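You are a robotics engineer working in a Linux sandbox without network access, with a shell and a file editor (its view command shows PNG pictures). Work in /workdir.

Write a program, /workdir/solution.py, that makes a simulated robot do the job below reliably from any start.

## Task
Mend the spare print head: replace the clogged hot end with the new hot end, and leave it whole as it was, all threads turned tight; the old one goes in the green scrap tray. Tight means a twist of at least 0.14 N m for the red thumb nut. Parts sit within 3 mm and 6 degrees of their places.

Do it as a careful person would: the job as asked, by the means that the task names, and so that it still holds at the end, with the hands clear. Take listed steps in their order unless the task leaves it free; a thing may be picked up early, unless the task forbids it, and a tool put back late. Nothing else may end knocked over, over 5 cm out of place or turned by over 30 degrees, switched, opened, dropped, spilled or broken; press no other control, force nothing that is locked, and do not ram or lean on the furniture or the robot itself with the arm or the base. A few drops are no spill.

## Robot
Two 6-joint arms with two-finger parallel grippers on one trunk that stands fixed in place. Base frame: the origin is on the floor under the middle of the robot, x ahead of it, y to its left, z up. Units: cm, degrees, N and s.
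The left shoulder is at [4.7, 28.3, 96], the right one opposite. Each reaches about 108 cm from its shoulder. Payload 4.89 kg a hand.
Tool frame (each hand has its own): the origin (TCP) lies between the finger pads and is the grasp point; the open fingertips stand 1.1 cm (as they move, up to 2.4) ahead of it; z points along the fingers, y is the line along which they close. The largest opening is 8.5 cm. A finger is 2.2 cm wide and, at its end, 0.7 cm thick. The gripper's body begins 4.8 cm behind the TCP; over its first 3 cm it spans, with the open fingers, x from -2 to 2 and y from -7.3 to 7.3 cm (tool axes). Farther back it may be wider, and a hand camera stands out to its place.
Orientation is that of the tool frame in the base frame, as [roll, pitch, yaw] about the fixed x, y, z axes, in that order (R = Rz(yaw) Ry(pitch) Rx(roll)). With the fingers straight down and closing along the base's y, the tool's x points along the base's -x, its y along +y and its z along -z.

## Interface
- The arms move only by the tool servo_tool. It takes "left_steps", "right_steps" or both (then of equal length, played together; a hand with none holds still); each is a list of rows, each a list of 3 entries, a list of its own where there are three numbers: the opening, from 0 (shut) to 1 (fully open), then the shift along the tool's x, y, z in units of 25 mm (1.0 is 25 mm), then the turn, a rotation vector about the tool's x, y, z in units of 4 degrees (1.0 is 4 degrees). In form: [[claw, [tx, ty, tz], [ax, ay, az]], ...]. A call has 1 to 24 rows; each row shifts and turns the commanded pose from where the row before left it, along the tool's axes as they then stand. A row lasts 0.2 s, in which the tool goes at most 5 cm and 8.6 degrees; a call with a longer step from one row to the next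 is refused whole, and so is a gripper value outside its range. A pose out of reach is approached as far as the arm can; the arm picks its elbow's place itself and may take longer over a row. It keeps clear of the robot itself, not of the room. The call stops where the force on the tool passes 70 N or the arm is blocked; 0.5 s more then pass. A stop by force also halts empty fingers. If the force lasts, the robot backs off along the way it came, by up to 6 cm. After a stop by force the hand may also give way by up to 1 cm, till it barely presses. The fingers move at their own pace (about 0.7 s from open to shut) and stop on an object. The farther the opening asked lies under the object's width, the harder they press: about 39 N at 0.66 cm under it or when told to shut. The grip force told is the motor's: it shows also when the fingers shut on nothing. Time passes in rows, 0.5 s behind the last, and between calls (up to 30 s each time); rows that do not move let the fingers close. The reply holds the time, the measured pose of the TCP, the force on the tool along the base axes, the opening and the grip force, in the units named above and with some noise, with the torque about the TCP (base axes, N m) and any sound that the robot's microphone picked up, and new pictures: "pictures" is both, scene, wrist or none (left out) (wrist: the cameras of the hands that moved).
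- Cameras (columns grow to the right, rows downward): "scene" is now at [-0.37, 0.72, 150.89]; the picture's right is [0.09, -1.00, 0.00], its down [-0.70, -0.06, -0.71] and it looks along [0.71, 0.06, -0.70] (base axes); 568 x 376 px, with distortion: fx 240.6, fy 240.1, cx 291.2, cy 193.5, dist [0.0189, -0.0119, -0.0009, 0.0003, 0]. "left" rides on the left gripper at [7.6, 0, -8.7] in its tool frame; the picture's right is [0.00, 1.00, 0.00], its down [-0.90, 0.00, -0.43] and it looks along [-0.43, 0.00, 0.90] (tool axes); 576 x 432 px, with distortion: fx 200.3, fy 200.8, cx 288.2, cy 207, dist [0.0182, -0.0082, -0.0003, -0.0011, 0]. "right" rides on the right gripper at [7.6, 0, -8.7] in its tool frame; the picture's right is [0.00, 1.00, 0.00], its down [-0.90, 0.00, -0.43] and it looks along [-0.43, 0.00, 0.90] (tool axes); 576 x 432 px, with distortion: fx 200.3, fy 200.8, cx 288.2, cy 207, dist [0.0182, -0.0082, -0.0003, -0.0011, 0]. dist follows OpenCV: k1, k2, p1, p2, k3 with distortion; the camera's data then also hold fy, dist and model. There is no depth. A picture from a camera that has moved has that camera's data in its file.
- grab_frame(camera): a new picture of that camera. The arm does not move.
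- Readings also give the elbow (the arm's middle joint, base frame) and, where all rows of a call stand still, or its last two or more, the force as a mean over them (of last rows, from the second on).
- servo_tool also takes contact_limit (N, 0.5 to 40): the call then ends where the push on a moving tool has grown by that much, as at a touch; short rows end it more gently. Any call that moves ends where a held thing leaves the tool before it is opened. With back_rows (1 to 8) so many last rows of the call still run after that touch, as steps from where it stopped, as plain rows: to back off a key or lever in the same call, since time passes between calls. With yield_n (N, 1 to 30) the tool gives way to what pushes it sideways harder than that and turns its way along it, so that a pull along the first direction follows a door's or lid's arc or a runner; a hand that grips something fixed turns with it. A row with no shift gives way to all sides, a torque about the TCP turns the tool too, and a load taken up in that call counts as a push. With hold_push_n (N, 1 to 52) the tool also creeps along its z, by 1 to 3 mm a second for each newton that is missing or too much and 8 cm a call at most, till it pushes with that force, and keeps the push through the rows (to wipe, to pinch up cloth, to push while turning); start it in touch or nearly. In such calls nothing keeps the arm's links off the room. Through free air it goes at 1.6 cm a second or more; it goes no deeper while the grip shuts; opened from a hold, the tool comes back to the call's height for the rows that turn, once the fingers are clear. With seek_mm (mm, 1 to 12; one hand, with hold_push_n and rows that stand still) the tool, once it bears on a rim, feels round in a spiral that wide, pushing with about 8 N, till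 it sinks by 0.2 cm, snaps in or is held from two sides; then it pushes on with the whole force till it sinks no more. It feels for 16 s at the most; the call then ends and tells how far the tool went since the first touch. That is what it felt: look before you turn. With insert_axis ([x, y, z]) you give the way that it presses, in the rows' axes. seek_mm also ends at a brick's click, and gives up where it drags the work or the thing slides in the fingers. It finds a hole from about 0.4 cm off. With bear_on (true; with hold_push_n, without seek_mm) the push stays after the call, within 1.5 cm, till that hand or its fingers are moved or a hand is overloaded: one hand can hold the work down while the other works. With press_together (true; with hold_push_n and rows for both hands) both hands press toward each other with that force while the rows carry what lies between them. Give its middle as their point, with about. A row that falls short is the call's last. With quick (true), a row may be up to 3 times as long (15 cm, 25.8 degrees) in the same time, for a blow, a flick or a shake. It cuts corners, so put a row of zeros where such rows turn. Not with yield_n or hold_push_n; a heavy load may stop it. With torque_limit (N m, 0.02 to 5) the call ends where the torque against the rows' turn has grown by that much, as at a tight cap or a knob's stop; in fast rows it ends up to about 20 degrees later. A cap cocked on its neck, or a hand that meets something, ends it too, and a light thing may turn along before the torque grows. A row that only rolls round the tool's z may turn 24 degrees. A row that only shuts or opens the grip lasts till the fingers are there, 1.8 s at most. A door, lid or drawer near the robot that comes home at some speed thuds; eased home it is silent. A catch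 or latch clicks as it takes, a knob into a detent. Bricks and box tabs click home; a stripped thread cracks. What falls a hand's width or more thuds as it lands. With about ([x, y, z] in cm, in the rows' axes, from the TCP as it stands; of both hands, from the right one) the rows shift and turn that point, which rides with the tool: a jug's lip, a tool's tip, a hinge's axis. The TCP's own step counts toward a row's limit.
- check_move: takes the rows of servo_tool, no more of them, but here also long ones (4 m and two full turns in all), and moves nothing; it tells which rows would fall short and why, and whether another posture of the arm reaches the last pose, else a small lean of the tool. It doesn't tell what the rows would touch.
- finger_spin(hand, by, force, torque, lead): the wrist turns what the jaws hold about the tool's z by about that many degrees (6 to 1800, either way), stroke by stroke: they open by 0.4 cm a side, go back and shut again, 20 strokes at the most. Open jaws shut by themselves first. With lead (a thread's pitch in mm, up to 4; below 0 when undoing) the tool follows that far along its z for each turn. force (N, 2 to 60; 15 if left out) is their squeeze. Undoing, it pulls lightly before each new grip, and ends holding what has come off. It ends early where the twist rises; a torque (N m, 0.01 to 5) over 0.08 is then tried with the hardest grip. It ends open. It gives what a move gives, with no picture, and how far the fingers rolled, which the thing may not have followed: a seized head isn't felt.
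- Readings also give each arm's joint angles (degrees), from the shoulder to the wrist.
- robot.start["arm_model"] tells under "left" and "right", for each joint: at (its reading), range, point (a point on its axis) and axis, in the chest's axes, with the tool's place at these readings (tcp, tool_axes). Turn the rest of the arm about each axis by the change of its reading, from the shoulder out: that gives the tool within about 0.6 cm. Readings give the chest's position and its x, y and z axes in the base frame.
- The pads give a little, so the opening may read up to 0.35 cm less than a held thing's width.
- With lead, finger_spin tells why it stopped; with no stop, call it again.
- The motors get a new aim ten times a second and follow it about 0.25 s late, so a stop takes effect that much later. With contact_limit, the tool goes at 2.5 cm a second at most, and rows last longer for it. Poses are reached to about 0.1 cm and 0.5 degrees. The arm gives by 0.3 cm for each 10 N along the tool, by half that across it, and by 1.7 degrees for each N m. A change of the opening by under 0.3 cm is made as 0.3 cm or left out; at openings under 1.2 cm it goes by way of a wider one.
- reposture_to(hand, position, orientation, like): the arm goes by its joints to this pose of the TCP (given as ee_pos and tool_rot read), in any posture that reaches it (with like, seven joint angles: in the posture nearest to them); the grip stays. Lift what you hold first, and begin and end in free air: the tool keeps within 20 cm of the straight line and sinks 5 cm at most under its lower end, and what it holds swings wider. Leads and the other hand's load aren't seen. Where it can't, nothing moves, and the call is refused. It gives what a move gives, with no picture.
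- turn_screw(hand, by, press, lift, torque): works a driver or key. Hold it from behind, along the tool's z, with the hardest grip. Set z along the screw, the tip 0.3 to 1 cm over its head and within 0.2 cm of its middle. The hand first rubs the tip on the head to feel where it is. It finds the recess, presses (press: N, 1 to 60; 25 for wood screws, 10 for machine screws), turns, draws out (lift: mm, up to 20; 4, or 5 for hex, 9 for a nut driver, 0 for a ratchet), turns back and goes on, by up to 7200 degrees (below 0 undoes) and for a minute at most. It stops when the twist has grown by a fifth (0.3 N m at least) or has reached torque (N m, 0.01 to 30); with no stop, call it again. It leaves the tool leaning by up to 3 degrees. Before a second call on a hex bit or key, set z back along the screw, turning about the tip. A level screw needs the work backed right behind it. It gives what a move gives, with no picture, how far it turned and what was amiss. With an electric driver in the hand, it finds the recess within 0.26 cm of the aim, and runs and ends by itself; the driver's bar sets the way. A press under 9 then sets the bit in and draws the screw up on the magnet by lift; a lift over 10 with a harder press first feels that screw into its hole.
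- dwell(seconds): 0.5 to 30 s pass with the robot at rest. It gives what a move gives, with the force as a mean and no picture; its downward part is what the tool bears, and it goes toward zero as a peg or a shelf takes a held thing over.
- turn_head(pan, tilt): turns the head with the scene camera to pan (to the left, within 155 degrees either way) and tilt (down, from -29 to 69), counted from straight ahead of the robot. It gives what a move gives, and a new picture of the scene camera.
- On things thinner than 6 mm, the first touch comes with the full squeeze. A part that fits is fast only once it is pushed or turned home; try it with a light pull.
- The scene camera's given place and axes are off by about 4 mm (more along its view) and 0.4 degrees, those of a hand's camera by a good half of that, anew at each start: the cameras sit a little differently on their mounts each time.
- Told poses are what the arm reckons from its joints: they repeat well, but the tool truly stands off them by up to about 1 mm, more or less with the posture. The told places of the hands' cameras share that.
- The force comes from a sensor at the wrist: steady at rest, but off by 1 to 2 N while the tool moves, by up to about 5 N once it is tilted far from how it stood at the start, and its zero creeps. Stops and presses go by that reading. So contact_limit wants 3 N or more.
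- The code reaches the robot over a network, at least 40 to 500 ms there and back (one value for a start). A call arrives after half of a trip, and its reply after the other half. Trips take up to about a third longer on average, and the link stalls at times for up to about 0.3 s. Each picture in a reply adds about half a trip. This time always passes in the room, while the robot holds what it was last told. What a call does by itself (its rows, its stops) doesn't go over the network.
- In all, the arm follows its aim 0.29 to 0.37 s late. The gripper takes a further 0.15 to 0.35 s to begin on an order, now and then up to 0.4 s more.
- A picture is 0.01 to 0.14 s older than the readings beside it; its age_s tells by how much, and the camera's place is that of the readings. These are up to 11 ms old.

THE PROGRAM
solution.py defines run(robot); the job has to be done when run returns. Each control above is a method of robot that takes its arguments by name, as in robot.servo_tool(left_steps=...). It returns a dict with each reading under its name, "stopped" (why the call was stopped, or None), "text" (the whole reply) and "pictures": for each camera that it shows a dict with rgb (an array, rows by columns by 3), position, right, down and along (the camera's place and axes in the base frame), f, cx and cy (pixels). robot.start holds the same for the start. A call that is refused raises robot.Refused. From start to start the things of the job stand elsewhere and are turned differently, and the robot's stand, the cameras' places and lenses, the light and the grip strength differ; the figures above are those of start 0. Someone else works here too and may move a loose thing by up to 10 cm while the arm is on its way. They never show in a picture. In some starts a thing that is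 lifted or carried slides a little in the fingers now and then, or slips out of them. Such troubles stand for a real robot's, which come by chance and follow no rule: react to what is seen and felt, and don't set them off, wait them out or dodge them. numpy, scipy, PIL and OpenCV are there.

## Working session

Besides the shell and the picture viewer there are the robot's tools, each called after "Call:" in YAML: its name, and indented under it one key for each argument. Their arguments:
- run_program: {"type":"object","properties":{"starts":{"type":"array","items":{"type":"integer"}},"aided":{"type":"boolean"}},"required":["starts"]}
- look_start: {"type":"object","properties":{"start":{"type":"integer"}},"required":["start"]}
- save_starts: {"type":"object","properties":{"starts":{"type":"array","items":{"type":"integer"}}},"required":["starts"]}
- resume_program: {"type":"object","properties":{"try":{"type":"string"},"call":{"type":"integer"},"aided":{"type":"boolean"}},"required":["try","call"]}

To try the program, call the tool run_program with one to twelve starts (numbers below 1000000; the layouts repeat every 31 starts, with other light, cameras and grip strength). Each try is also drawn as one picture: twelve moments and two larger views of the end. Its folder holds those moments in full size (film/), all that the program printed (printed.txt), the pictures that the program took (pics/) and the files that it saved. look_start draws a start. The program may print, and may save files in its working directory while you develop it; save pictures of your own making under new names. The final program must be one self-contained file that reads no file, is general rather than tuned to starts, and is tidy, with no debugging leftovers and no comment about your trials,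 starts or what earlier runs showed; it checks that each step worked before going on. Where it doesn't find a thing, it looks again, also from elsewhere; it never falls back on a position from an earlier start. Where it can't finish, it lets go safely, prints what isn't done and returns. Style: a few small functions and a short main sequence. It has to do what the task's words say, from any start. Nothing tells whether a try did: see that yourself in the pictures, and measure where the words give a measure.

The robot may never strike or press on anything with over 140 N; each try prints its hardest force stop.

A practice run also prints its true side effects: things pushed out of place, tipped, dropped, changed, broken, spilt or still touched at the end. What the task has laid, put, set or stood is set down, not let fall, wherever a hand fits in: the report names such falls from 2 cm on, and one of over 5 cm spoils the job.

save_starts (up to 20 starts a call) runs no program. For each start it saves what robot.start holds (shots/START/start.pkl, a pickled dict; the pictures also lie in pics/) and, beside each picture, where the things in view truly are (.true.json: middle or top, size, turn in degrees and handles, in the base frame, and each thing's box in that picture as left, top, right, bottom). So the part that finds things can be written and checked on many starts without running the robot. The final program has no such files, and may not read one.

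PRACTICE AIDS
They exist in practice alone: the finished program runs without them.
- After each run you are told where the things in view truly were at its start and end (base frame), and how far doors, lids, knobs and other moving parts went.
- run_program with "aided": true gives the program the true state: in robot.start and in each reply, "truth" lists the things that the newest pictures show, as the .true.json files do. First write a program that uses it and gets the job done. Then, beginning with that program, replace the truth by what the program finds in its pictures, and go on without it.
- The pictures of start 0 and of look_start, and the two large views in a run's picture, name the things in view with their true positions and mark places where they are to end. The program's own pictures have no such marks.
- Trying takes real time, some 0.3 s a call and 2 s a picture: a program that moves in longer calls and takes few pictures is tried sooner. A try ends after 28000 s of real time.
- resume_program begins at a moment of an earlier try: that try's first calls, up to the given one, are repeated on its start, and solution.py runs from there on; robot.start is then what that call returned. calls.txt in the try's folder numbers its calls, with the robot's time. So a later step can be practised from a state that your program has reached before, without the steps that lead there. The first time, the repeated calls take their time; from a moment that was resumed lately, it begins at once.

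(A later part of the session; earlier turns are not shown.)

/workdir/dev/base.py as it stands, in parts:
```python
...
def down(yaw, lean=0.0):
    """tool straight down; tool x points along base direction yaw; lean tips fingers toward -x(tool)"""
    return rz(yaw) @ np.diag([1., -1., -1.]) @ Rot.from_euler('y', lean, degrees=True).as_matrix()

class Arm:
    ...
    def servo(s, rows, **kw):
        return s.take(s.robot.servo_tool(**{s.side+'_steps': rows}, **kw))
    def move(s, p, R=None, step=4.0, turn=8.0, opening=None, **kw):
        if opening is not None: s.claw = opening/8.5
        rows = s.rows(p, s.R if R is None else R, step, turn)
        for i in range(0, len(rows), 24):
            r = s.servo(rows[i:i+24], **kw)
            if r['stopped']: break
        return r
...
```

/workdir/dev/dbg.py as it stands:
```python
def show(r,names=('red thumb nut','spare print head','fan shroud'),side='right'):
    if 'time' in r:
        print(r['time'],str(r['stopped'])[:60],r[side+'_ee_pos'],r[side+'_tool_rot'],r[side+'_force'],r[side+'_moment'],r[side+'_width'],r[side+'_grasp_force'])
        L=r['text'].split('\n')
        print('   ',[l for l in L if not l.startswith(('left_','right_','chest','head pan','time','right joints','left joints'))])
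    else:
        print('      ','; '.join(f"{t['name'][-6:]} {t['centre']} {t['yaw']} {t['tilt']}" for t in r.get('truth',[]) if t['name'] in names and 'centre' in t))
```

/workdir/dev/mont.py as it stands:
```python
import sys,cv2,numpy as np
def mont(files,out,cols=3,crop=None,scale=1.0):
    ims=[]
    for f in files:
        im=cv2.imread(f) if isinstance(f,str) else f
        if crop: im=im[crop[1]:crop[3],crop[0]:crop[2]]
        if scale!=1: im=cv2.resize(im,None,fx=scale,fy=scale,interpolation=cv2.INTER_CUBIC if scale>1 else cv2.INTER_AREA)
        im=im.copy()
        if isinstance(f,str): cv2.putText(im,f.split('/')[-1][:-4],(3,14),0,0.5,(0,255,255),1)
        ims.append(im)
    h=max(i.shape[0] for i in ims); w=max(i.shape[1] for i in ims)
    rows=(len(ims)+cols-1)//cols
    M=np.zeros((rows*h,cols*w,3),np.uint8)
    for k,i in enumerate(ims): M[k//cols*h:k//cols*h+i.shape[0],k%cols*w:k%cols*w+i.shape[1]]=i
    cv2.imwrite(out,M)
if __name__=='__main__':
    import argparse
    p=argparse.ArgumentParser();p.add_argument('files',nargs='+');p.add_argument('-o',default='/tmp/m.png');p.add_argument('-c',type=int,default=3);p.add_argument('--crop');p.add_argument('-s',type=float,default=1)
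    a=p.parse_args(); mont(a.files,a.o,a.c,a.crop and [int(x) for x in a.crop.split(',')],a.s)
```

View /tmp/m1.png

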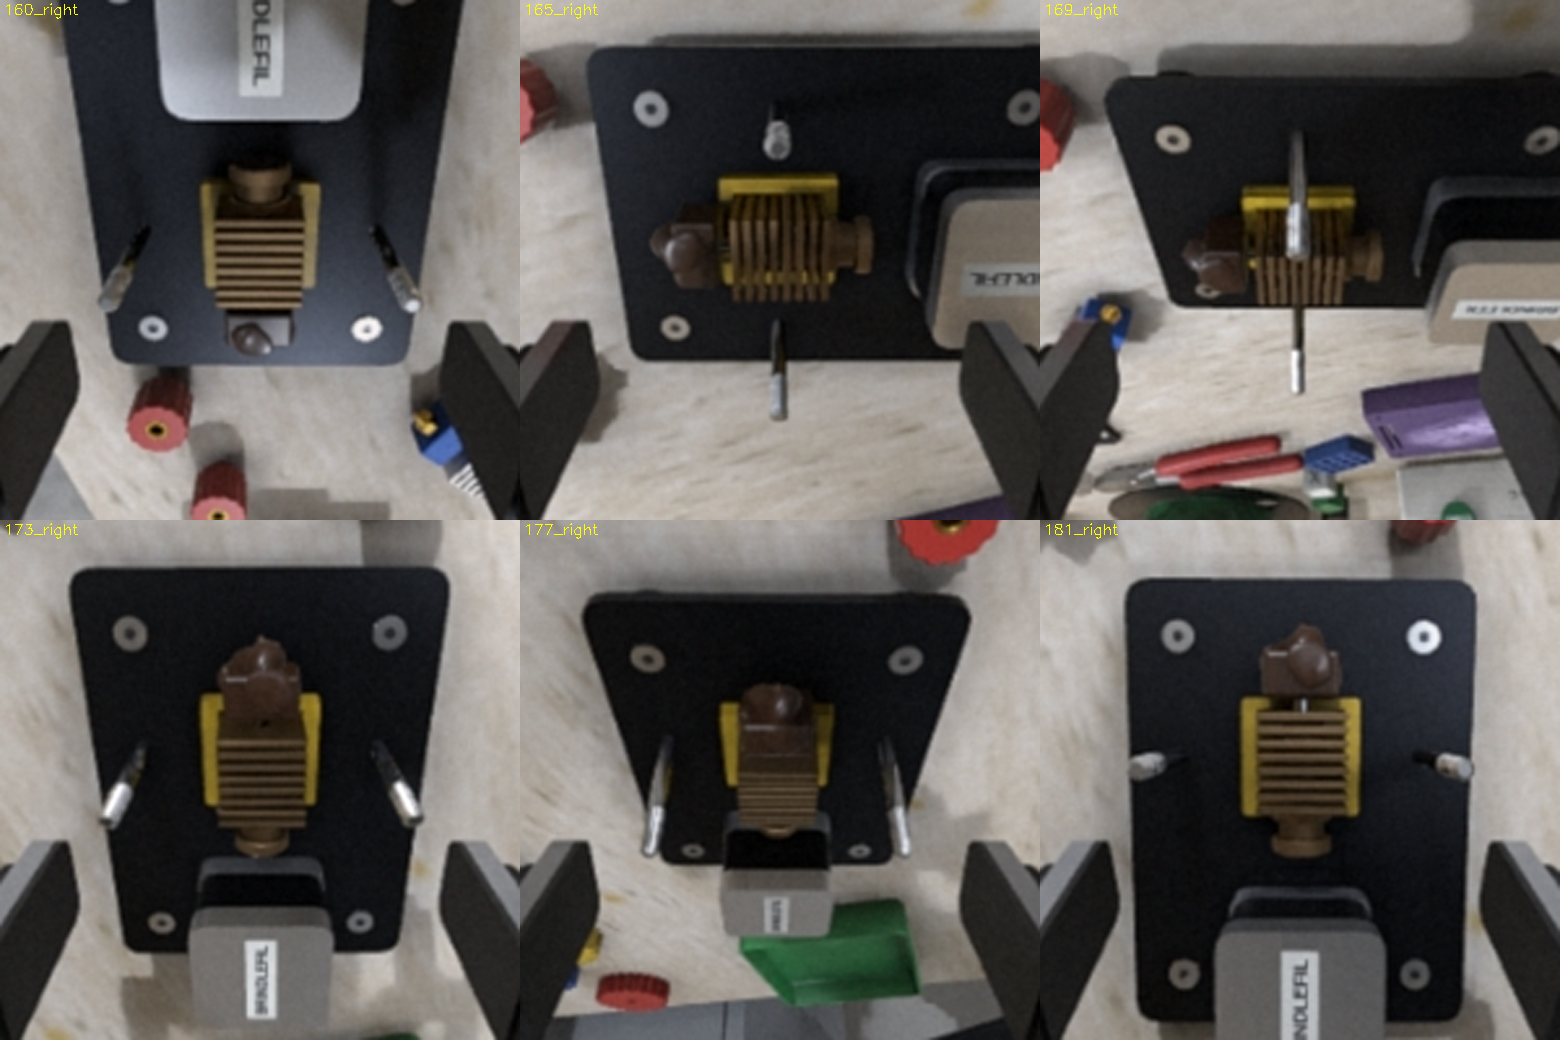

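View /tmp/m2.png

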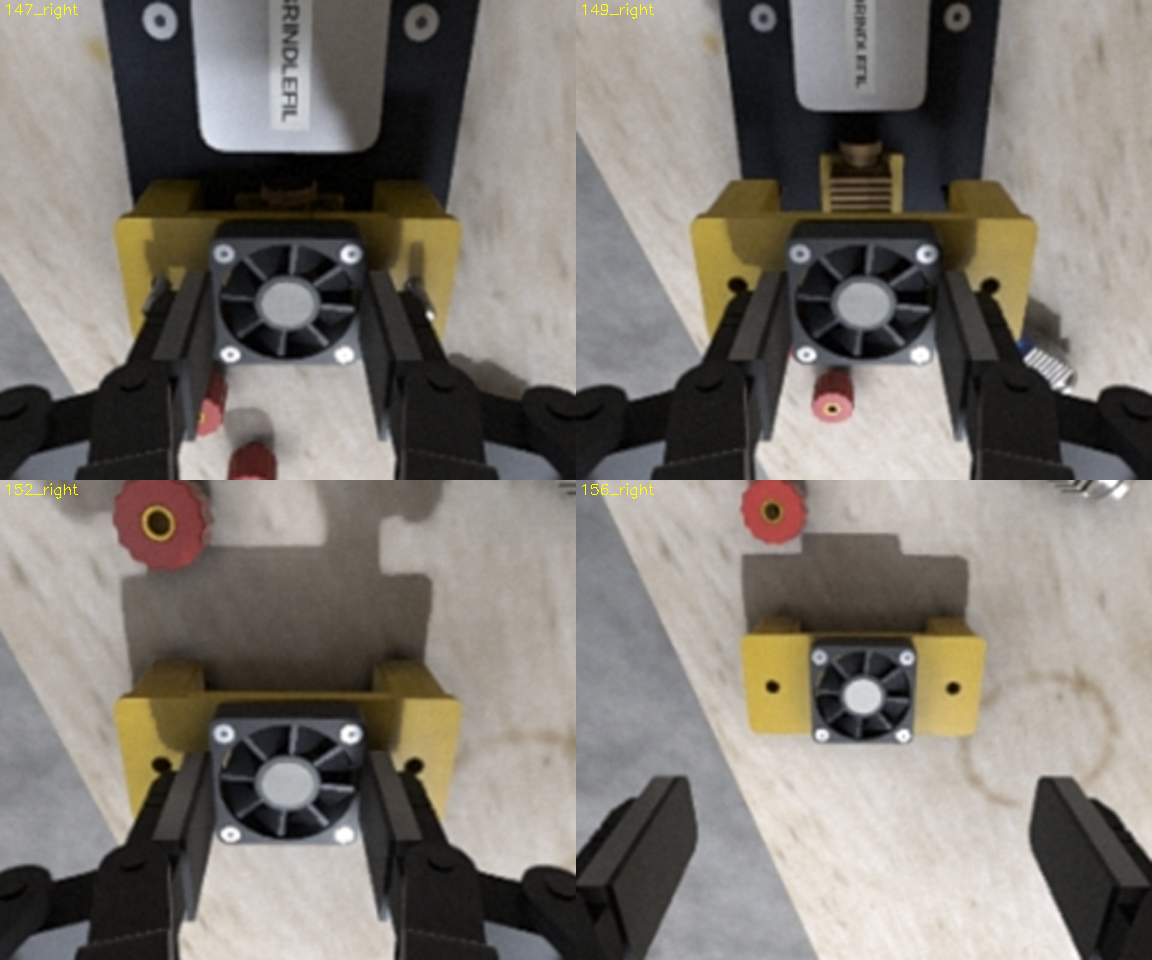

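```bash
cd /workdir; cat > dev/geo.py <<'E'
import json,cv2,numpy as np
from scipy.optimize import least_squares
from scipy.spatial.transform import Rotation as Rot
def load(path):
    c=json.load(open(path+'.json')); c['rgb']=cv2.imread(path+'.png')[:,:,::-1].copy()
    for k in ('position','right','down','along','dist'): c[k]=np.array(c[k],float)
    return c
def frame(c,cal=None):
    R=np.array([c['right'],c['down'],c['along']]).T
    u,_,v=np.linalg.svd(R); R=u@v; p=c['position']
    if cal is not None: p=p+R@cal[:3]; R=R@Rot.from_rotvec(cal[3:6],degrees=True).as_matrix()
    return p,R
def proj(c,X,cal=None):
    p,R=frame(c,cal); q=(np.asarray(X,float)-p)@R
    x,y=q[...,0]/q[...,2],q[...,1]/q[...,2]; r2=x*x+y*y; k1,k2,p1,p2,k3=c['dist']
    d=1+k1*r2+k2*r2*r2
    return np.stack([c['cx']+c['f']*(x*d+2*p1*x*y+p2*(r2+2*x*x)),c['cy']+c['fy']*(y*d+p1*(r2+2*y*y)+2*p2*x*y)],-1)
def ray(c,uv,cal=None):
    p,R=frame(c,cal)
    K=np.array([[c['f'],0,c['cx']],[0,c['fy'],c['cy']],[0,0,1]])
    n=cv2.undistortPoints(np.array(uv,float).reshape(-1,1,2),K,c['dist']).reshape(-1,2)
    return p,np.c_[n,np.ones(len(n))]@R.T
def onz(c,uv,z,cal=None):
    p,d=ray(c,uv,cal); return p+d*((z-p[2])/d[:,2])[:,None]
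def rz(deg): return Rot.from_euler('z', deg, degrees=True).as_matrix()
def ortho(c,o,yaw,z,half=(9,7),res=0.02,cal=None):
    xs=np.arange(-half[0],half[0]+1e-6,res); ys=np.arange(half[1],-half[1]-1e-6,-res)
    X,Y=np.meshgrid(xs,ys); P=np.stack([X,Y,np.zeros_like(X)],-1)@rz(yaw).T+[o[0],o[1],z]
    uv=proj(c,P,cal).astype(np.float32)
    return cv2.remap(c['rgb'],uv[...,0],uv[...,1],cv2.INTER_CUBIC)
def grid(im,half,res,step=1):
    im=im.copy()
    for x in np.arange(-np.floor(half[0]),half[0]+1e-6,step):
        for y in np.arange(-np.floor(half[1]),half[1]+1e-6,step):
            cv2.circle(im,(int(round((x+half[0])/res)),int(round((half[1]-y)/res))),2 if (x and y) else 3,(0,255,0) if (x and y) else (255,0,255),-1)
    return im
E
cat > dev/meas1.py <<'E'
import sys; sys.path.insert(0,'dev')
from geo import *
ids=[160,165,169,173,177,181]
C=[load(f'runs/009_start0/pics/{i}_right') for i in ids]
def px(k,x,y): return np.array([(x-520*(k%3)+.5)/2.6-.5+188,(y-520*(k//3)+.5)/2.6-.5+110])
o=[75.5,-5.55]
def blob(c,uv,r=9):
    g=c['rgb'].astype(float).mean(2)
    for _ in range(3):
        x,y=int(round(uv[0])),int(round(uv[1])); w=g[y-r:y+r+1,x-r:x+r+1]
        w=cv2.resize(w,None,fx=8,fy=8,interpolation=cv2.INTER_CUBIC)
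        m=(w>(np.percentile(w,15)+np.percentile(w,92))/2).astype(np.uint8)
        cs,_=cv2.findContours(m,cv2.RETR_EXTERNAL,cv2.CHAIN_APPROX_NONE); cc=max(cs,key=cv2.contourArea); M=cv2.moments(cc)
        uv=np.array([(M['m10']/M['m00']+.5)/8-.5+x-r,(M['m01']/M['m00']+.5)/8-.5+y-r])
    return uv
obs=[(0,0,153,328),(0,1,367,328),(1,0,651,108),(1,1,675,327),(2,0,1172,139),(3,1,130,634),(3,0,390,634),(3,2,361,921),(3,3,162,922),(4,1,647,659),(4,0,905,660),(5,1,1177,636),(5,0,1423,637),(5,3,1184,974),(5,2,1415,974)]
obs=[(k,j,blob(C[k],px(k,x,y),9 if y%520<200 else 8)) for k,j,x,y in obs]
obs.append((1,2,blob(C[1],px(1,1024,106))));obs.append((2,2,blob(C[2],px(2,1542,139))))
X0=np.zeros((4,3))
for k,j,uv in obs: X0[j]=onz(C[k],uv,81.6)[0]
def res(v): return np.concatenate([proj(C[k],v[6+3*j:9+3*j],v[:6])-uv for k,j,uv in obs]+[v[:3]/0.25*.3,v[3:6]/0.25*.3])
s=least_squares(res,np.r_[np.zeros(6),X0.ravel()])
np.set_printoptions(precision=3,suppress=True)
cal=s.x[:6];print(cal,s.fun.std()); X=s.x[6:].reshape(4,3); print(X)
d=(X[0]+X[1]-X[2]-X[3]); yaw=np.degrees(np.arctan2(d[1],d[0])); print(yaw)
def tri(L):
    r=least_squares(lambda p:np.concatenate([proj(C[k],p,cal)-px(k,x,y) for k,x,y in L]),[75,-5,84]); return r.x,np.abs(r.fun).max()
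sa=tri([(0,108,303),(1,777,148),(2,1298,250),(3,414,817),(4,904,851),(5,1463,768)]); sb=tri([(0,412,303),(1,779,414),(2,1298,390),(3,109,821),(4,650,851),(5,1139,769)])
print(sa,sb); o=(sa[0]+sb[0])/2
print((X-[o[0],o[1],0])@rz(yaw), np.linalg.norm(sa[0]-sb[0]))
np.save('/tmp/cal0.npy',np.r_[cal,o,yaw])
ims=[grid(ortho(C[5],o,yaw,81.6,(9,6),0.025,cal),(9,6),0.025),grid(ortho(C[0],o,yaw,86,(9,6),0.025,cal),(9,6),0.025),grid(ortho(C[5],o,yaw,84.1,(9,6),0.025,cal),(9,6),0.025),grid(ortho(C[1],o,yaw,81.6,(9,6),0.025,cal),(9,6),0.025)]
cv2.imwrite('/tmp/m1.png',np.vstack([np.hstack(ims[:2]),np.hstack(ims[2:])])[:,:,::-1])
E
python3 dev/meas1.py
```

```text
[ 0.058  0.336 -0.162 -0.111  0.039 -0.013] 0.19575700121521603
[[ 74.012 -10.409  81.797]
 [ 80.409  -6.882  81.792]
 [ 68.964  -1.272  81.804]
 [ 75.36    2.192  81.895]]
-60.99373533342124
(array([72.306, -7.315, 85.937]), np.float64(1.1978655045479059)) (array([78.658, -3.774, 85.96 ]), np.float64(0.7415718046640336))
[[ 3.542 -3.645 81.797]
 [ 3.559  3.66  81.792]
 [-6.898 -3.629 81.804]
 [-6.826  3.645 81.895]] 7.272687053978288
```

View /tmp/m1.png

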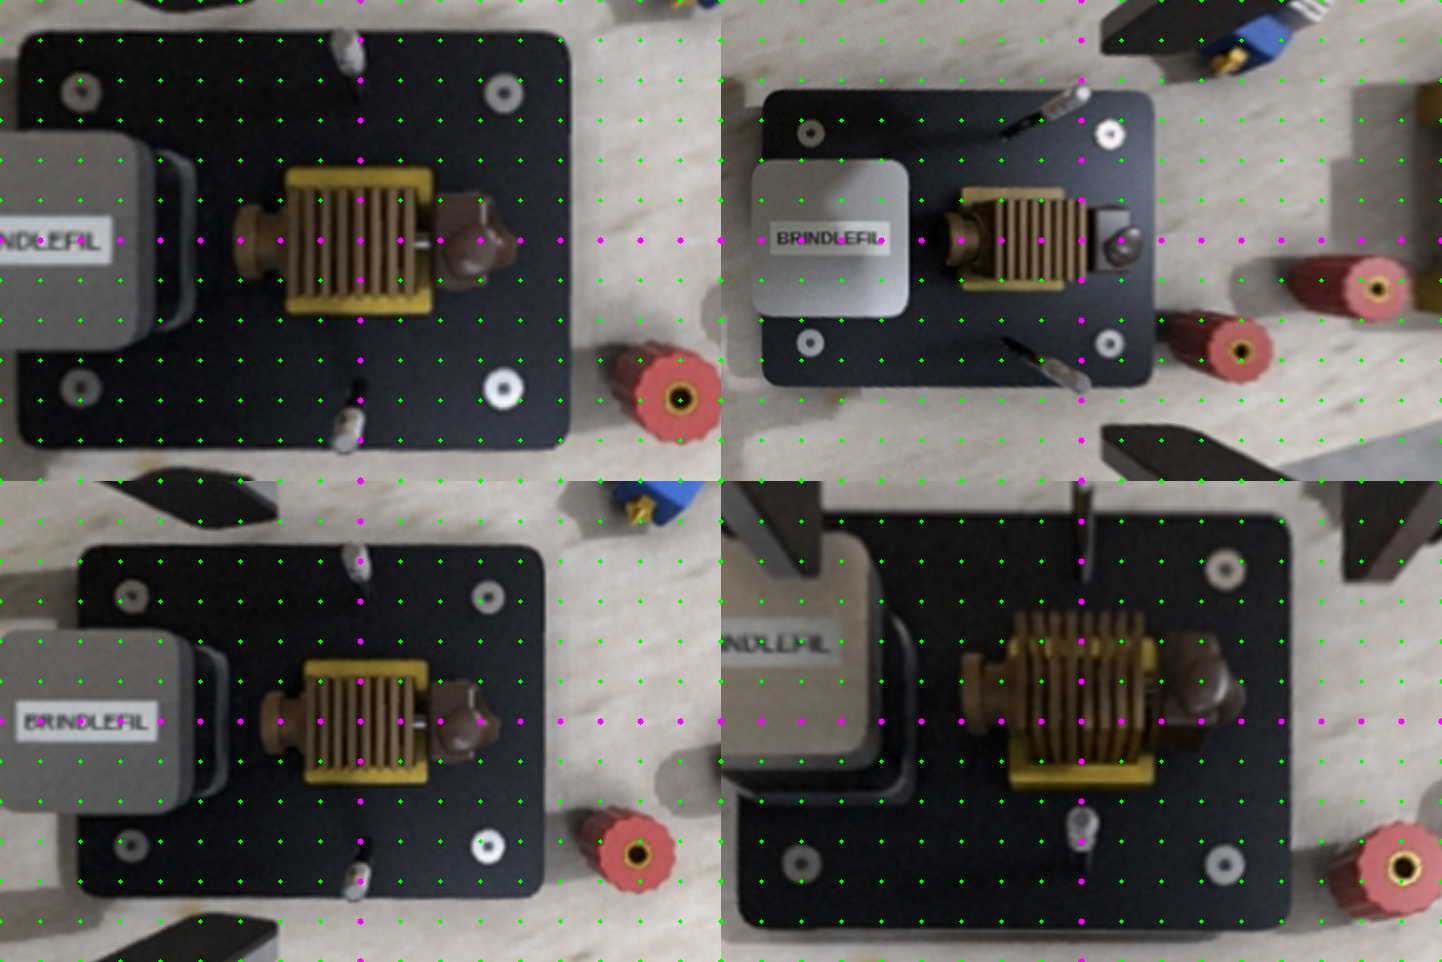

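```bash
cd /workdir; tail -2 runs/009_start0/calls.txt; cat > dev/explore5.py <<'E'
def still(a,n=3,opening=None,**kw):
    if opening is not None: a.claw=opening/8.5
    return a.servo([[a.claw,[0,0,0],[0,0,0]]]*n,**kw)
def run(robot):
    N=('spare print head','clogged hot end','new hot end')
    shots=[]
    def snap():
        r=robot.grab_frame(camera='right'); show(r,N); shots.append((r['pictures']['right'],r['truth'],a.p.copy(),a.R.copy(),a.width))
    a = Arm(robot,'right')
    c=np.array([75.5,-5.55,0]); yaw=-61
    R=down(yaw+360)
    a.move(c+[0,0,90],R,opening=3.2)
    snap()
    show(a.move(c+[0,0,84.0],R,step=0.3,contact_limit=4))
    show(a.move(a.p+[0,0,0.2],R))
    show(still(a,1,0))
    snap()
    show(a.move(a.p+[0,0,5],R,step=0.25))
    snap()
    Rt=down(-45+360)
    show(a.move([61.5,11.3,90],Rt))
    show(a.move([61.5,11.3,85],Rt))
    snap()
    show(a.move([61.5,11.3,83],Rt,step=0.15,contact_limit=3))
    show(still(a,2,3.4))
    show(a.move([61.5,11.3,93],Rt,opening=8.5))
    snap()
    def view(cam_dir_yaw, lean, dist, c):
        R = down(cam_dir_yaw, lean)
        ax = R @ np.array([-0.43,0,0.903])
        cam = c - ax*dist
        p = cam - R@np.array([7.6,0,-8.7])
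        a.move([a.p[0],a.p[1],max(a.p[2],93)])
        a.move([p[0],p[1],max(p[2],93)],R)
        r=a.move(p,R)
        snap()
    cc=c+[0,0,82.5]
    view(yaw+360,20,15,cc)
    view(yaw+360,-25,17,cc)
    view(yaw+270,-25,17,cc)
    view(yaw+270,0,15,cc)
    n=np.array([87.7,-9.8,0])-rz(175)@[0.55,0,0]
    view(175+90,0,14,n+[0,0,81])
    view(175,0,14,n+[0,0,81])
    R=down(175)
    a.move(n+[0,0,87],R,opening=3.6)
    show(a.move(n+[0,0,83.3],R,step=0.3,contact_limit=4))
    show(still(a,1,0))
    snap()
    show(a.move(n+[0,0,91],R,step=1))
    snap()
    R=down(yaw+360)
    show(a.move(c+[0,0,91],R))
    snap()
    show(a.move(c+[0,0,87],R,step=1))
    snap()
    pickle.dump(shots,open('shots.pkl','wb'))
E
cat dev/base.py dev/dbg.py dev/explore5.py > solution.py
```

```text
152 468.9 s servo_tool
153 469.0 s grab_frame
```

Call:
resume_program:
  try: "runs/009_start0"
  call: 152
  aided: true

```text
start 0: the program ran to its end; ended at 539 s after 49 calls; force stops 0; side effects: ph new is still touched; picture: runs/010_start0/film.png
truly, at the start (base frame, cm): spare print head middle [74.9, -3.9, 83.0], turned -62.0 degrees; new hot end middle [87.7, -9.8, 81.1], turned 175.0 degrees; fan shroud middle [75.7, -5.4, 83.6], turned -62.0 degrees; red thumb nut middle [72.5, -7.1, 85.7], turned -62.0 degrees; red thumb nut middle [78.8, -3.7, 85.7], turned -62.0 degrees; clogged hot end middle [75.9, -5.9, 83.0], turned -62.0 degrees; green scrap tray top [61.5, 11.3, 80.4], turned -45.0 degrees; cross screwdriver middle [62.9, 46.0, 92.5], turned 39.0 degrees; green scrap tray middle [61.5, 11.3, 81.1], turned -45.0 degrees; red spare gear middle [70.7, 26.2, 80.7], turned -5.0 degrees; blue spare gear middle [77.1, 24.7, 80.7], turned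 -25.0 degrees; yellow spare gear middle [77.8, 18.4, 80.7], turned -45.0 degrees; yellow filament offcut middle [77.9, 29.9, 80.1], turned -37.0 degrees; dryer heat dial middle [88.8, 21.7, 84.2], turned to 0.0 degrees (shut 0.0, open 240.0); wiping cloth middle [45.5, 62.2, 91.3], its own corners [[28.5, 62.5, 91.3], [44.6, 45.6, 91.4], [61.7, 61.8, 91.3], [45.6, 78.6, 91.3]], 100% lying open; printed case lid middle [85.9, 12.4, 80.8], turned -41.0 degrees
truly, at the end (base frame, cm): spare print head middle [74.7, -4.1, 83.0], turned -61.0 degrees; new hot end middle [75.8, -6.1, 84.8], turned -61.0 degrees; fan shroud middle [86.0, -21.0, 82.0], turned -61.0 degrees; red thumb nut middle [76.0, -14.0, 81.1], turned -44.0 degrees; red thumb nut middle [80.0, -17.0, 81.1], turned 27.0 degrees; clogged hot end middle [62.0, 10.9, 81.5], turned -45.0 degrees; green scrap tray top [61.5, 11.3, 80.4], turned -45.0 degrees; printed case lid middle [85.9, 12.4, 80.8], turned -41.0 degrees; green scrap tray middle [61.5, 11.3, 81.1], turned -45.0 degrees; yellow spare gear middle [77.8, 18.4, 80.7], turned -45.0 degrees; half printed block middle [96.5, 9.5, 80.6], turned -17.0 degrees; pliers middle [103.9, 0.4, 80.8], turned -37.0 degrees; cross screwdriver middle [62.9, 46.0, 92.5], turned 39.0 degrees; dryer start button middle [93.9, 17.6, 84.5], slid to -0.0 (shut 0.0, open 0.2); dryer heat dial middle [88.8, 21.7, 84.2], turned to 0.0 degrees (shut 0.0, open 240.0); white calibration cube middle [101.1, 10.6, 81.0], turned -37.0 degrees
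truly, parts that move: dryer heat dial turns from 0 (shut) to 240 (open) degrees: 0 at the start, 0 to 0 on the way, 0 at the end; dryer start button slides from 0 (shut) to 2 (open) mm: -0 at the start, -0 to -0 on the way, -0 at the end
2 None [61.57, 11.29, 85.04] [-179.9, 0.0, -45.0] [0.5, -0.3, -0.2] [0.05, 0.07, 0.02] 2.42 39.0
    []
       t head [74.7, -4.1, 83.0] -61.0 0; ot end [87.7, -9.8, 81.1] 175.0 0; ot end [61.9, 10.9, 83.3] -45.0 0
490.0 stopped in row 14 (right hand): the force on the tool change [61.6, 11.3, 83.21] [-179.9, 0.0, -45.0] [0.1, 0.1, 0.7] [0.0, 0.03, 0.01] 2.42 38.6
    ["stopped in row 14 (right hand): the force on the tool changed by as much as was asked; the commanded pose now lies on the row's line, as far along as the tool got"]
491.8 None [61.6, 11.3, 83.21] [-179.9, 0.0, -45.0] [0.4, -0.1, 0.2] [0.01, 0.06, 0.01] 3.36 0.0
    []
493.8 None [61.49, 11.31, 92.97] [179.7, -0.1, -45.0] [0.3, 0.0, 0.0] [0.0, 0.04, 0.0] 8.5 0.1
    []
       t head [74.7, -4.1, 83.0] -61.0 0; ot end [87.7, -9.8, 81.1] 175.0 0; ot end [62.0, 10.9, 81.5] -45.0 0
       t head [74.7, -4.1, 83.0] -61.0 0; ot end [87.7, -9.8, 81.1] 175.0 0; ot end [62.0, 10.9, 81.5] -45.0 0
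       t head [74.7, -4.1, 83.0] -61.0 0; ot end [87.7, -9.8, 81.1] 175.0 0; ot end [62.0, 10.9, 81.5] -45.0 0
       t head [74.7, -4.1, 83.0] -61.0 0; ot end [87.7, -9.8, 81.1] 175.0 0; ot end [62.0, 10.9, 81.5] -45.0 0
       t head [74.7, -4.1, 83.0] -61.0 0; ot end [87.7, -9.8, 81.1] 175.0 0; ot end [62.0, 10.9, 81.5] -45.0 0
       t head [74.7, -4.1, 83.0] -61.0 0; ot end [87.7, -9.8, 81.1] 175.0 0; ot end [62.0, 10.9, 81.5] -45.0 0
       t head [74.7, -4.1, 83.0] -61.0 0; ot end [87.7, -9.8, 81.1] 175.0 0; ot end [62.0, 10.9, 81.5] -45.0 0
528.7 None [88.25, -9.83, 83.33] [-179.7, -0.3, 175.0] [0.4, -0.1, -0.2] [0.03, 0.05, 0.01] 3.6 0.1
    []
530.1 None [88.26, -9.83, 83.34] [-179.7, -0.3, 175.5] [0.3, 0.0, 0.1] [0.02, 0.04, 0.0] 2.42 39.0
    []
       t head [74.7, -4.1, 83.0] -61.0 0; ot end [87.7, -9.8, 81.1] 175.0 0; ot end [62.0, 10.9, 81.5] -45.0 0
532.6 None [88.17, -9.88, 91.02] [179.7, 0.2, 175.0] [0.6, -0.2, -0.7] [0.03, 0.07, -0.02] 2.42 38.8
    []
       t head [74.7, -4.1, 83.0] -61.0 0; ot end [87.6, -9.8, 88.8] 175.0 1; ot end [62.0, 10.9, 81.5] -45.0 0
536.8 None [75.5, -5.47, 91.0] [-179.9, -0.2, -61.3] [0.3, 0.3, -0.6] [-0.03, 0.03, 0.0] 2.42 38.9
    []
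       t head [74.7, -4.1, 83.0] -61.0 0; ot end [75.8, -6.0, 88.8] -61.0 0; ot end [62.0, 10.9, 81.5] -45.0 0
538.8 None [75.53, -5.56, 87.07] [180.0, -0.1, -60.9] [0.3, -0.1, -0.1] [0.02, 0.03, 0.03] 2.42 39.0
    []
       t head [74.7, -4.1, 83.0] -61.0 0; ot end [75.8, -6.1, 84.8] -61.0 0; ot end [62.0, 10.9, 81.5] -45.0 0
```

```bash
cd /workdir; grep -v "^    \[\]" runs/010_start0/printed.txt | head -8 | cut -c1-200; ls runs/010_start0/pics/*.png | tr '\n' ' '; tail -2 runs/010_start0/calls.txt; L=($(ls runs/010_start0/pics/*right.png)); python3 dev/mont.py ${L[@]:5:6} -c 3 --crop 213,140,363,280 -s 3.4 -o /tmp/m1.png;  python3 dev/mont.py ${L[1]} ${L[4]} ${L[@]:11:4} -c 3 --crop 188,130,388,300 -s 2.5 -o /tmp/m2.png
```

```text
       t head [74.7, -4.1, 83.0] -61.0 0; ot end [87.7, -9.8, 81.1] 175.0 0; ot end [75.8, -6.0, 83.0] -61.0 0
475.5 stopped in row 21 (right hand): the force on the tool change [75.5, -5.55, 84.49] [179.9, -0.3, -61.2] [0.2, -0.3, 1.1] [0.06, 0.05, 0.01] 3.15 0.0
    ["stopped in row 21 (right hand): the force on the tool changed by as much as was asked; the commanded pose now lies on the row's line, as far along as the tool got"]
476.4 None [75.5, -5.56, 84.71] [-179.9, 0.2, -60.7] [0.2, -0.3, -0.3] [0.05, 0.03, 0.01] 3.15 0.0
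477.8 None [75.5, -5.56, 84.73] [-179.9, 0.2, -60.7] [0.4, -0.3, -0.1] [0.04, 0.06, 0.01] 2.42 38.5
       t head [74.7, -4.1, 83.0] -61.0 0; ot end [87.7, -9.8, 81.1] 175.0 0; ot end [75.8, -6.0, 83.0] -61.0 0
482.8 None [75.5, -5.56, 89.66] [180.0, 0.2, -61.2] [0.1, -0.3, -0.3] [0.04, 0.02, -0.01] 2.42 38.6
       t head [74.7, -4.1, 83.0] -61.0 0; ot end [87.7, -9.8, 81.1] 175.0 0; ot end [75.8, -6.0, 87.9] -61.0 0
runs/010_start0/pics/184_right.png runs/010_start0/pics/188_right.png runs/010_start0/pics/190_right.png runs/010_start0/pics/193_right.png runs/010_start0/pics/198_right.png runs/010_start0/pics/202_right.png runs/010_start0/pics/206_right.png runs/010_start0/pics/210_right.png runs/010_start0/pics/214_right.png runs/010_start0/pics/219_right.png runs/010_start0/pics/223_right.png runs/010_start0/pics/227_right.png runs/010_start0/pics/229_right.png runs/010_start0/pics/231_right.png runs/010_start0/pics/233_right.png 200 538.8 s servo_tool
201 538.9 s grab_frame
```

View /tmp/m1.png

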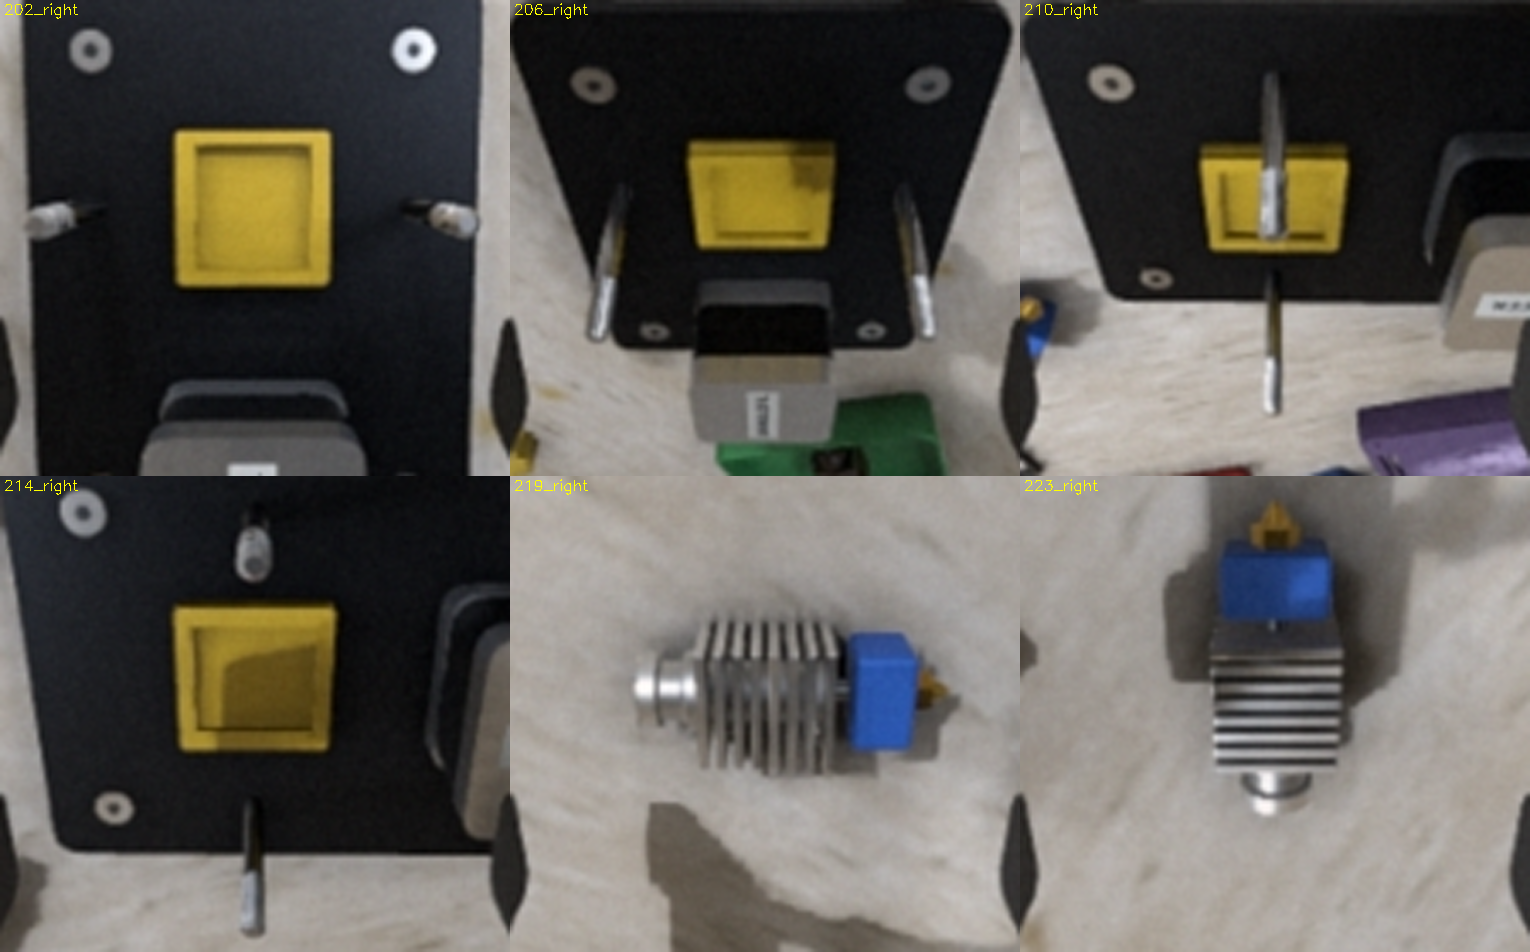

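View /tmp/m2.png

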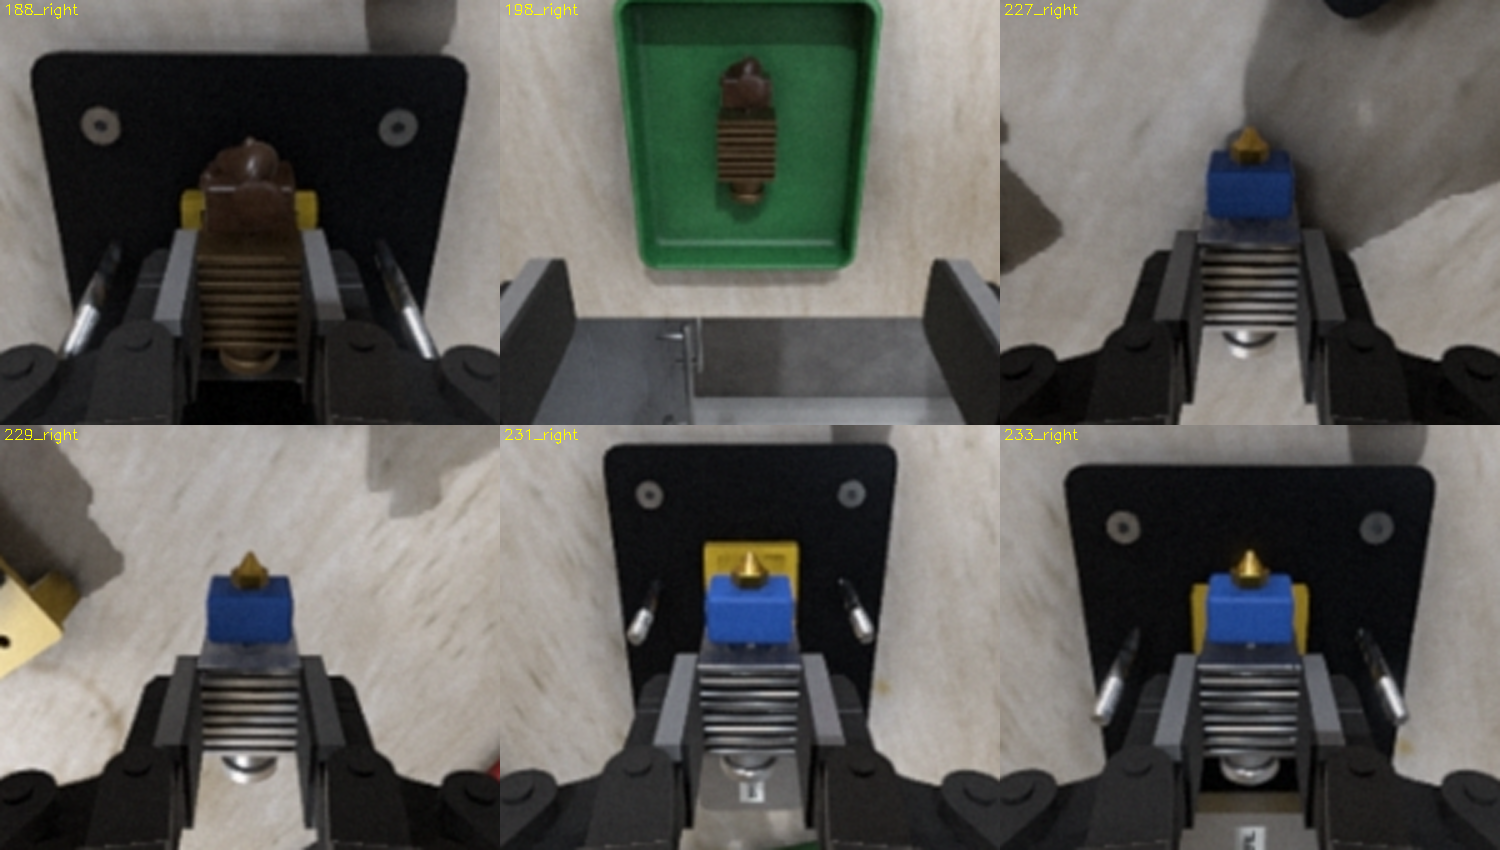

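```bash
cd /workdir; cat > dev/explore6.py <<'E'
def still(a,n=3,opening=None,**kw):
    if opening is not None: a.claw=opening/8.5
    return a.servo([[a.claw,[0,0,0],[0,0,0]]]*n,**kw)
def run(robot):
    N=('spare print head','fan shroud','new hot end','red thumb nut')
    shots=[]
    def snap():
        r=robot.grab_frame(camera='right'); show(r,N); shots.append((r['pictures']['right'],r['truth'],a.p.copy(),a.R.copy(),a.width))
    a = Arm(robot,'right'); a.claw=0
    c=np.array([75.5,-5.55,0]); yaw=-61
    R=down(yaw+360); H=rz(yaw)
    for d in [(0.3,0),(0.2,0),(0.1,0),(-0.1,0),(-0.2,0),(-0.3,0),(0,0.1),(0,0.2),(0,-0.1),(0,-0.2),(0,0)]:
        q=c+H@[d[0],d[1],0]
        a.move(q+[0,0,85.9],R)
        r=a.move(q+[0,0,84.8],R,step=0.1,contact_limit=3)
        print(d,np.round((a.p-c)@H,2),r['right_force'])
        if d!=(0,0): a.move(q+[0,0,85.9],R)
    snap()
    show(still(a,2,3.2))
    a.move(c+[0,0,92],R,step=1); snap()
    s=np.array([86,-21,0.]); R=down(yaw+270)
    a.move(s+[0,0,92],R,opening=5.2); snap()
    show(a.move(s+[0,0,84.5],R,step=0.3,contact_limit=3))
    show(a.move(s+[0,0,85.4],R))
    show(still(a,1,0)); snap()
    a.move(s+[0,0,92.3],R,step=1); snap()
    a.move(c+[0,0,92.3],R); snap()
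    for d in [(0.3,0),(0.2,0),(0.1,0),(-0.1,0),(-0.2,0),(-0.3,0),(0,0.1),(0,0.2),(0,-0.1),(0,-0.2),(0,0)]:
        q=c+H@[d[0],d[1],0]
        a.move(q+[0,0,91.8],R)
        r=a.move(q+[0,0,90.2],R,step=0.1,contact_limit=3)
        print(d,np.round((a.p-c)@H,2),r['right_force'])
        if d!=(0,0): a.move(q+[0,0,91.8],R)
    snap()
    show(a.move(c+[0,0,86.5],R,step=0.2,contact_limit=5))
    snap()
    show(still(a,2,5.2))
    a.move(c+[0,0,92],R,step=1); snap()
    n=np.array([76,-14,0.])
    a.move(n+[0,0,90],R,opening=3.4); snap()
    show(a.move(n+[0,0,83.55],R,step=1))
    show(still(a,1,0)); snap()
    a.move(n+[0,0,90.5],R,step=1); snap()
    pickle.dump(shots,open('shots.pkl','wb'))
E
cat dev/base.py dev/dbg.py dev/explore6.py > solution.py
```

```text
(no output)
```

Call:
resume_program:
  try: "runs/010_start0"
  call: 200
  aided: true

```text
start 0: the program ran to its end; ended at 673 s after 92 calls; force stops 0; side effects: ph nut0 is still touched; picture: runs/011_start0/film.png
truly, at the start (base frame, cm): spare print head middle [74.9, -3.9, 83.0], turned -62.0 degrees; new hot end middle [87.7, -9.8, 81.1], turned 175.0 degrees; fan shroud middle [75.7, -5.4, 83.6], turned -62.0 degrees; red thumb nut middle [72.5, -7.1, 85.7], turned -62.0 degrees; red thumb nut middle [78.8, -3.7, 85.7], turned -62.0 degrees; clogged hot end middle [75.9, -5.9, 83.0], turned -62.0 degrees; green scrap tray top [61.5, 11.3, 80.4], turned -45.0 degrees; cross screwdriver middle [62.9, 46.0, 92.5], turned 39.0 degrees; green scrap tray middle [61.5, 11.3, 81.1], turned -45.0 degrees; red spare gear middle [70.7, 26.2, 80.7], turned -5.0 degrees; blue spare gear middle [77.1, 24.7, 80.7], turned -25.0 degrees; yellow spare gear middle [77.8,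 18.4, 80.7], turned -45.0 degrees; yellow filament offcut middle [77.9, 29.9, 80.1], turned -37.0 degrees; dryer heat dial middle [88.8, 21.7, 84.2], turned to 0.0 degrees (shut 0.0, open 240.0); wiping cloth middle [45.5, 62.2, 91.3], its own corners [[28.5, 62.5, 91.3], [44.6, 45.6, 91.4], [61.7, 61.8, 91.3], [45.6, 78.6, 91.3]], 100% lying open; printed case lid middle [85.9, 12.4, 80.8], turned -41.0 degrees
truly, at the end (base frame, cm): spare print head middle [74.7, -4.1, 83.0], turned -61.0 degrees; new hot end middle [75.8, -6.2, 83.0], turned -61.0 degrees; fan shroud middle [75.4, -5.6, 83.6], turned -61.0 degrees; red thumb nut middle [76.0, -14.0, 87.9], turned -44.0 degrees; red thumb nut middle [80.0, -17.0, 81.1], turned 27.0 degrees; clogged hot end middle [62.0, 10.9, 81.5], turned -45.0 degrees; green scrap tray top [61.5, 11.3, 80.4], turned -45.0 degrees; cross screwdriver middle [62.9, 46.0, 92.5], turned 39.0 degrees; printed case lid middle [85.9, 12.4, 80.8], turned -41.0 degrees; hex key middle [103.9, -9.2, 80.2], turned 130.0 degrees; green scrap tray middle [61.5, 11.3, 81.1], turned -45.0 degrees; pliers middle [103.9, 0.4, 80.8], turned -37.0 degrees; half printed block middle [96.5, 9.5, 80.6], turned -17.0 degrees; yellow spare gear middle [77.8, 18.4, 80.7], turned -45.0 degrees; red spare gear middle [70.7, 26.2, 80.7], turned -5.0 degrees; white calibration cube middle [101.1, 10.6, 81.0], turned -37.0 degrees
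truly, parts that move: dryer heat dial turns from 0 (shut) to 240 (open) degrees: 0 at the start, 0 to 0 on the way, 0 at the end; dryer start button slides from 0 (shut) to 2 (open) mm: -0 at the start, -0 to -0 on the way, -0 at the end
shroud [75.4, -5.5, 88.9] -61.0 0; mb nut [76.0, -14.0, 81.1] -44.0 0; mb nut [80.0, -17.0, 81.1] 27.0 0
(0.3, 0) [3.500e-01 2.000e-02 9.138e+01] [0.4, 0.3, 0.1]
(0.2, 0) [1.900e-01 9.000e-02 9.138e+01] [-0.2, -0.2, 0.5]
(0.1, 0) [5.000e-02 4.000e-02 9.011e+01] [-0.1, 0.1, -0.2]
(-0.1, 0) [-1.700e-01  2.000e-02  9.139e+01] [0.2, -0.4, 0.0]
(-0.2, 0) [-1.900e-01  6.000e-02  9.138e+01] [-0.3, -0.5, 0.4]
(-0.3, 0) [-0.32  0.   91.41] [0.4, -0.1, -0.1]
(0, 0.1) [2.000e-02 2.000e-02 9.027e+01] [-0.1, 0.3, -0.5]
(0, 0.2) [-5.000e-02  1.400e-01  9.128e+01] [-0.5, 0.5, -1.2]
(0, -0.1) [-0.000e+00 -4.000e-02  9.103e+01] [0.3, 0.4, -0.9]
(0, -0.2) [-7.000e-02 -1.400e-01  9.138e+01] [0.6, 0.6, 0.3]
(0, 0) [-4.000e-02 -5.000e-02  9.131e+01] [0.0, 0.7, -0.5]
       t head [74.7, -4.1, 83.0] -61.0 0; ot end [75.8, -6.2, 83.0] -61.0 0; shroud [75.4, -5.6, 87.9] -61.0 0; mb nut [76.0, -14.0, 81.1] -44.0 0; mb nut [80.0, -17.0, 81.1] 27.0 0
661.0 stopped in row 24 (right hand): the force on the tool change [75.47, -5.52, 86.98] [-179.9, -0.1, -150.8] [-0.3, 0.5, 0.5] [-0.08, -0.06, 0.0] 3.99 39.1
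    ["stopped in row 24 (right hand): the force on the tool changed by as much as was asked; the commanded pose now lies on the row's line, as far along as the tool got"]
       t head [74.7, -4.1, 83.0] -61.0 0; ot end [75.8, -6.2, 83.0] -61.0 0; shroud [75.4, -5.6, 83.6] -61.0 0; mb nut [76.0, -14.0, 81.1] -44.0 0; mb nut [80.0, -17.0, 81.1] 27.0 0
662.7 None [75.47, -5.52, 86.98] [180.0, -0.1, -150.8] [-0.2, 0.4, 0.1] [-0.06, -0.03, 0.01] 5.21 0.2
    []
       t head [74.7, -4.1, 83.0] -61.0 0; ot end [75.8, -6.2, 83.0] -61.0 0; shroud [75.4, -5.6, 83.6] -61.0 0; mb nut [76.0, -14.0, 81.1] -44.0 0; mb nut [80.0, -17.0, 81.1] 27.0 0
       t head [74.7, -4.1, 83.0] -61.0 0; ot end [75.8, -6.2, 83.0] -61.0 0; shroud [75.4, -5.6, 83.6] -61.0 0; mb nut [76.0, -14.0, 81.1] -44.0 0; mb nut [80.0, -17.0, 81.1] 27.0 0
668.6 None [75.96, -14.02, 83.61] [179.9, 0.0, -151.3] [0.4, 0.1, 0.1] [-0.01, 0.06, 0.01] 3.39 0.2
    []
670.2 None [75.95, -14.02, 83.63] [179.9, 0.0, -151.3] [0.2, 0.0, 0.2] [0.0, 0.03, 0.01] 2.13 39.4
    []
       t head [74.7, -4.1, 83.0] -61.0 0; ot end [75.8, -6.2, 83.0] -61.0 0; shroud [75.4, -5.6, 83.6] -61.0 0; mb nut [76.0, -14.0, 81.1] -44.0 0; mb nut [80.0, -17.0, 81.1] 27.0 0
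       t head [74.7, -4.1, 83.0] -61.0 0; ot end [75.8, -6.2, 83.0] -61.0 0; shroud [75.4, -5.6, 83.6] -61.0 0; mb nut [76.0, -14.0, 87.9] -44.0 0; mb nut [80.0, -17.0, 81.1] 27.0 0
```

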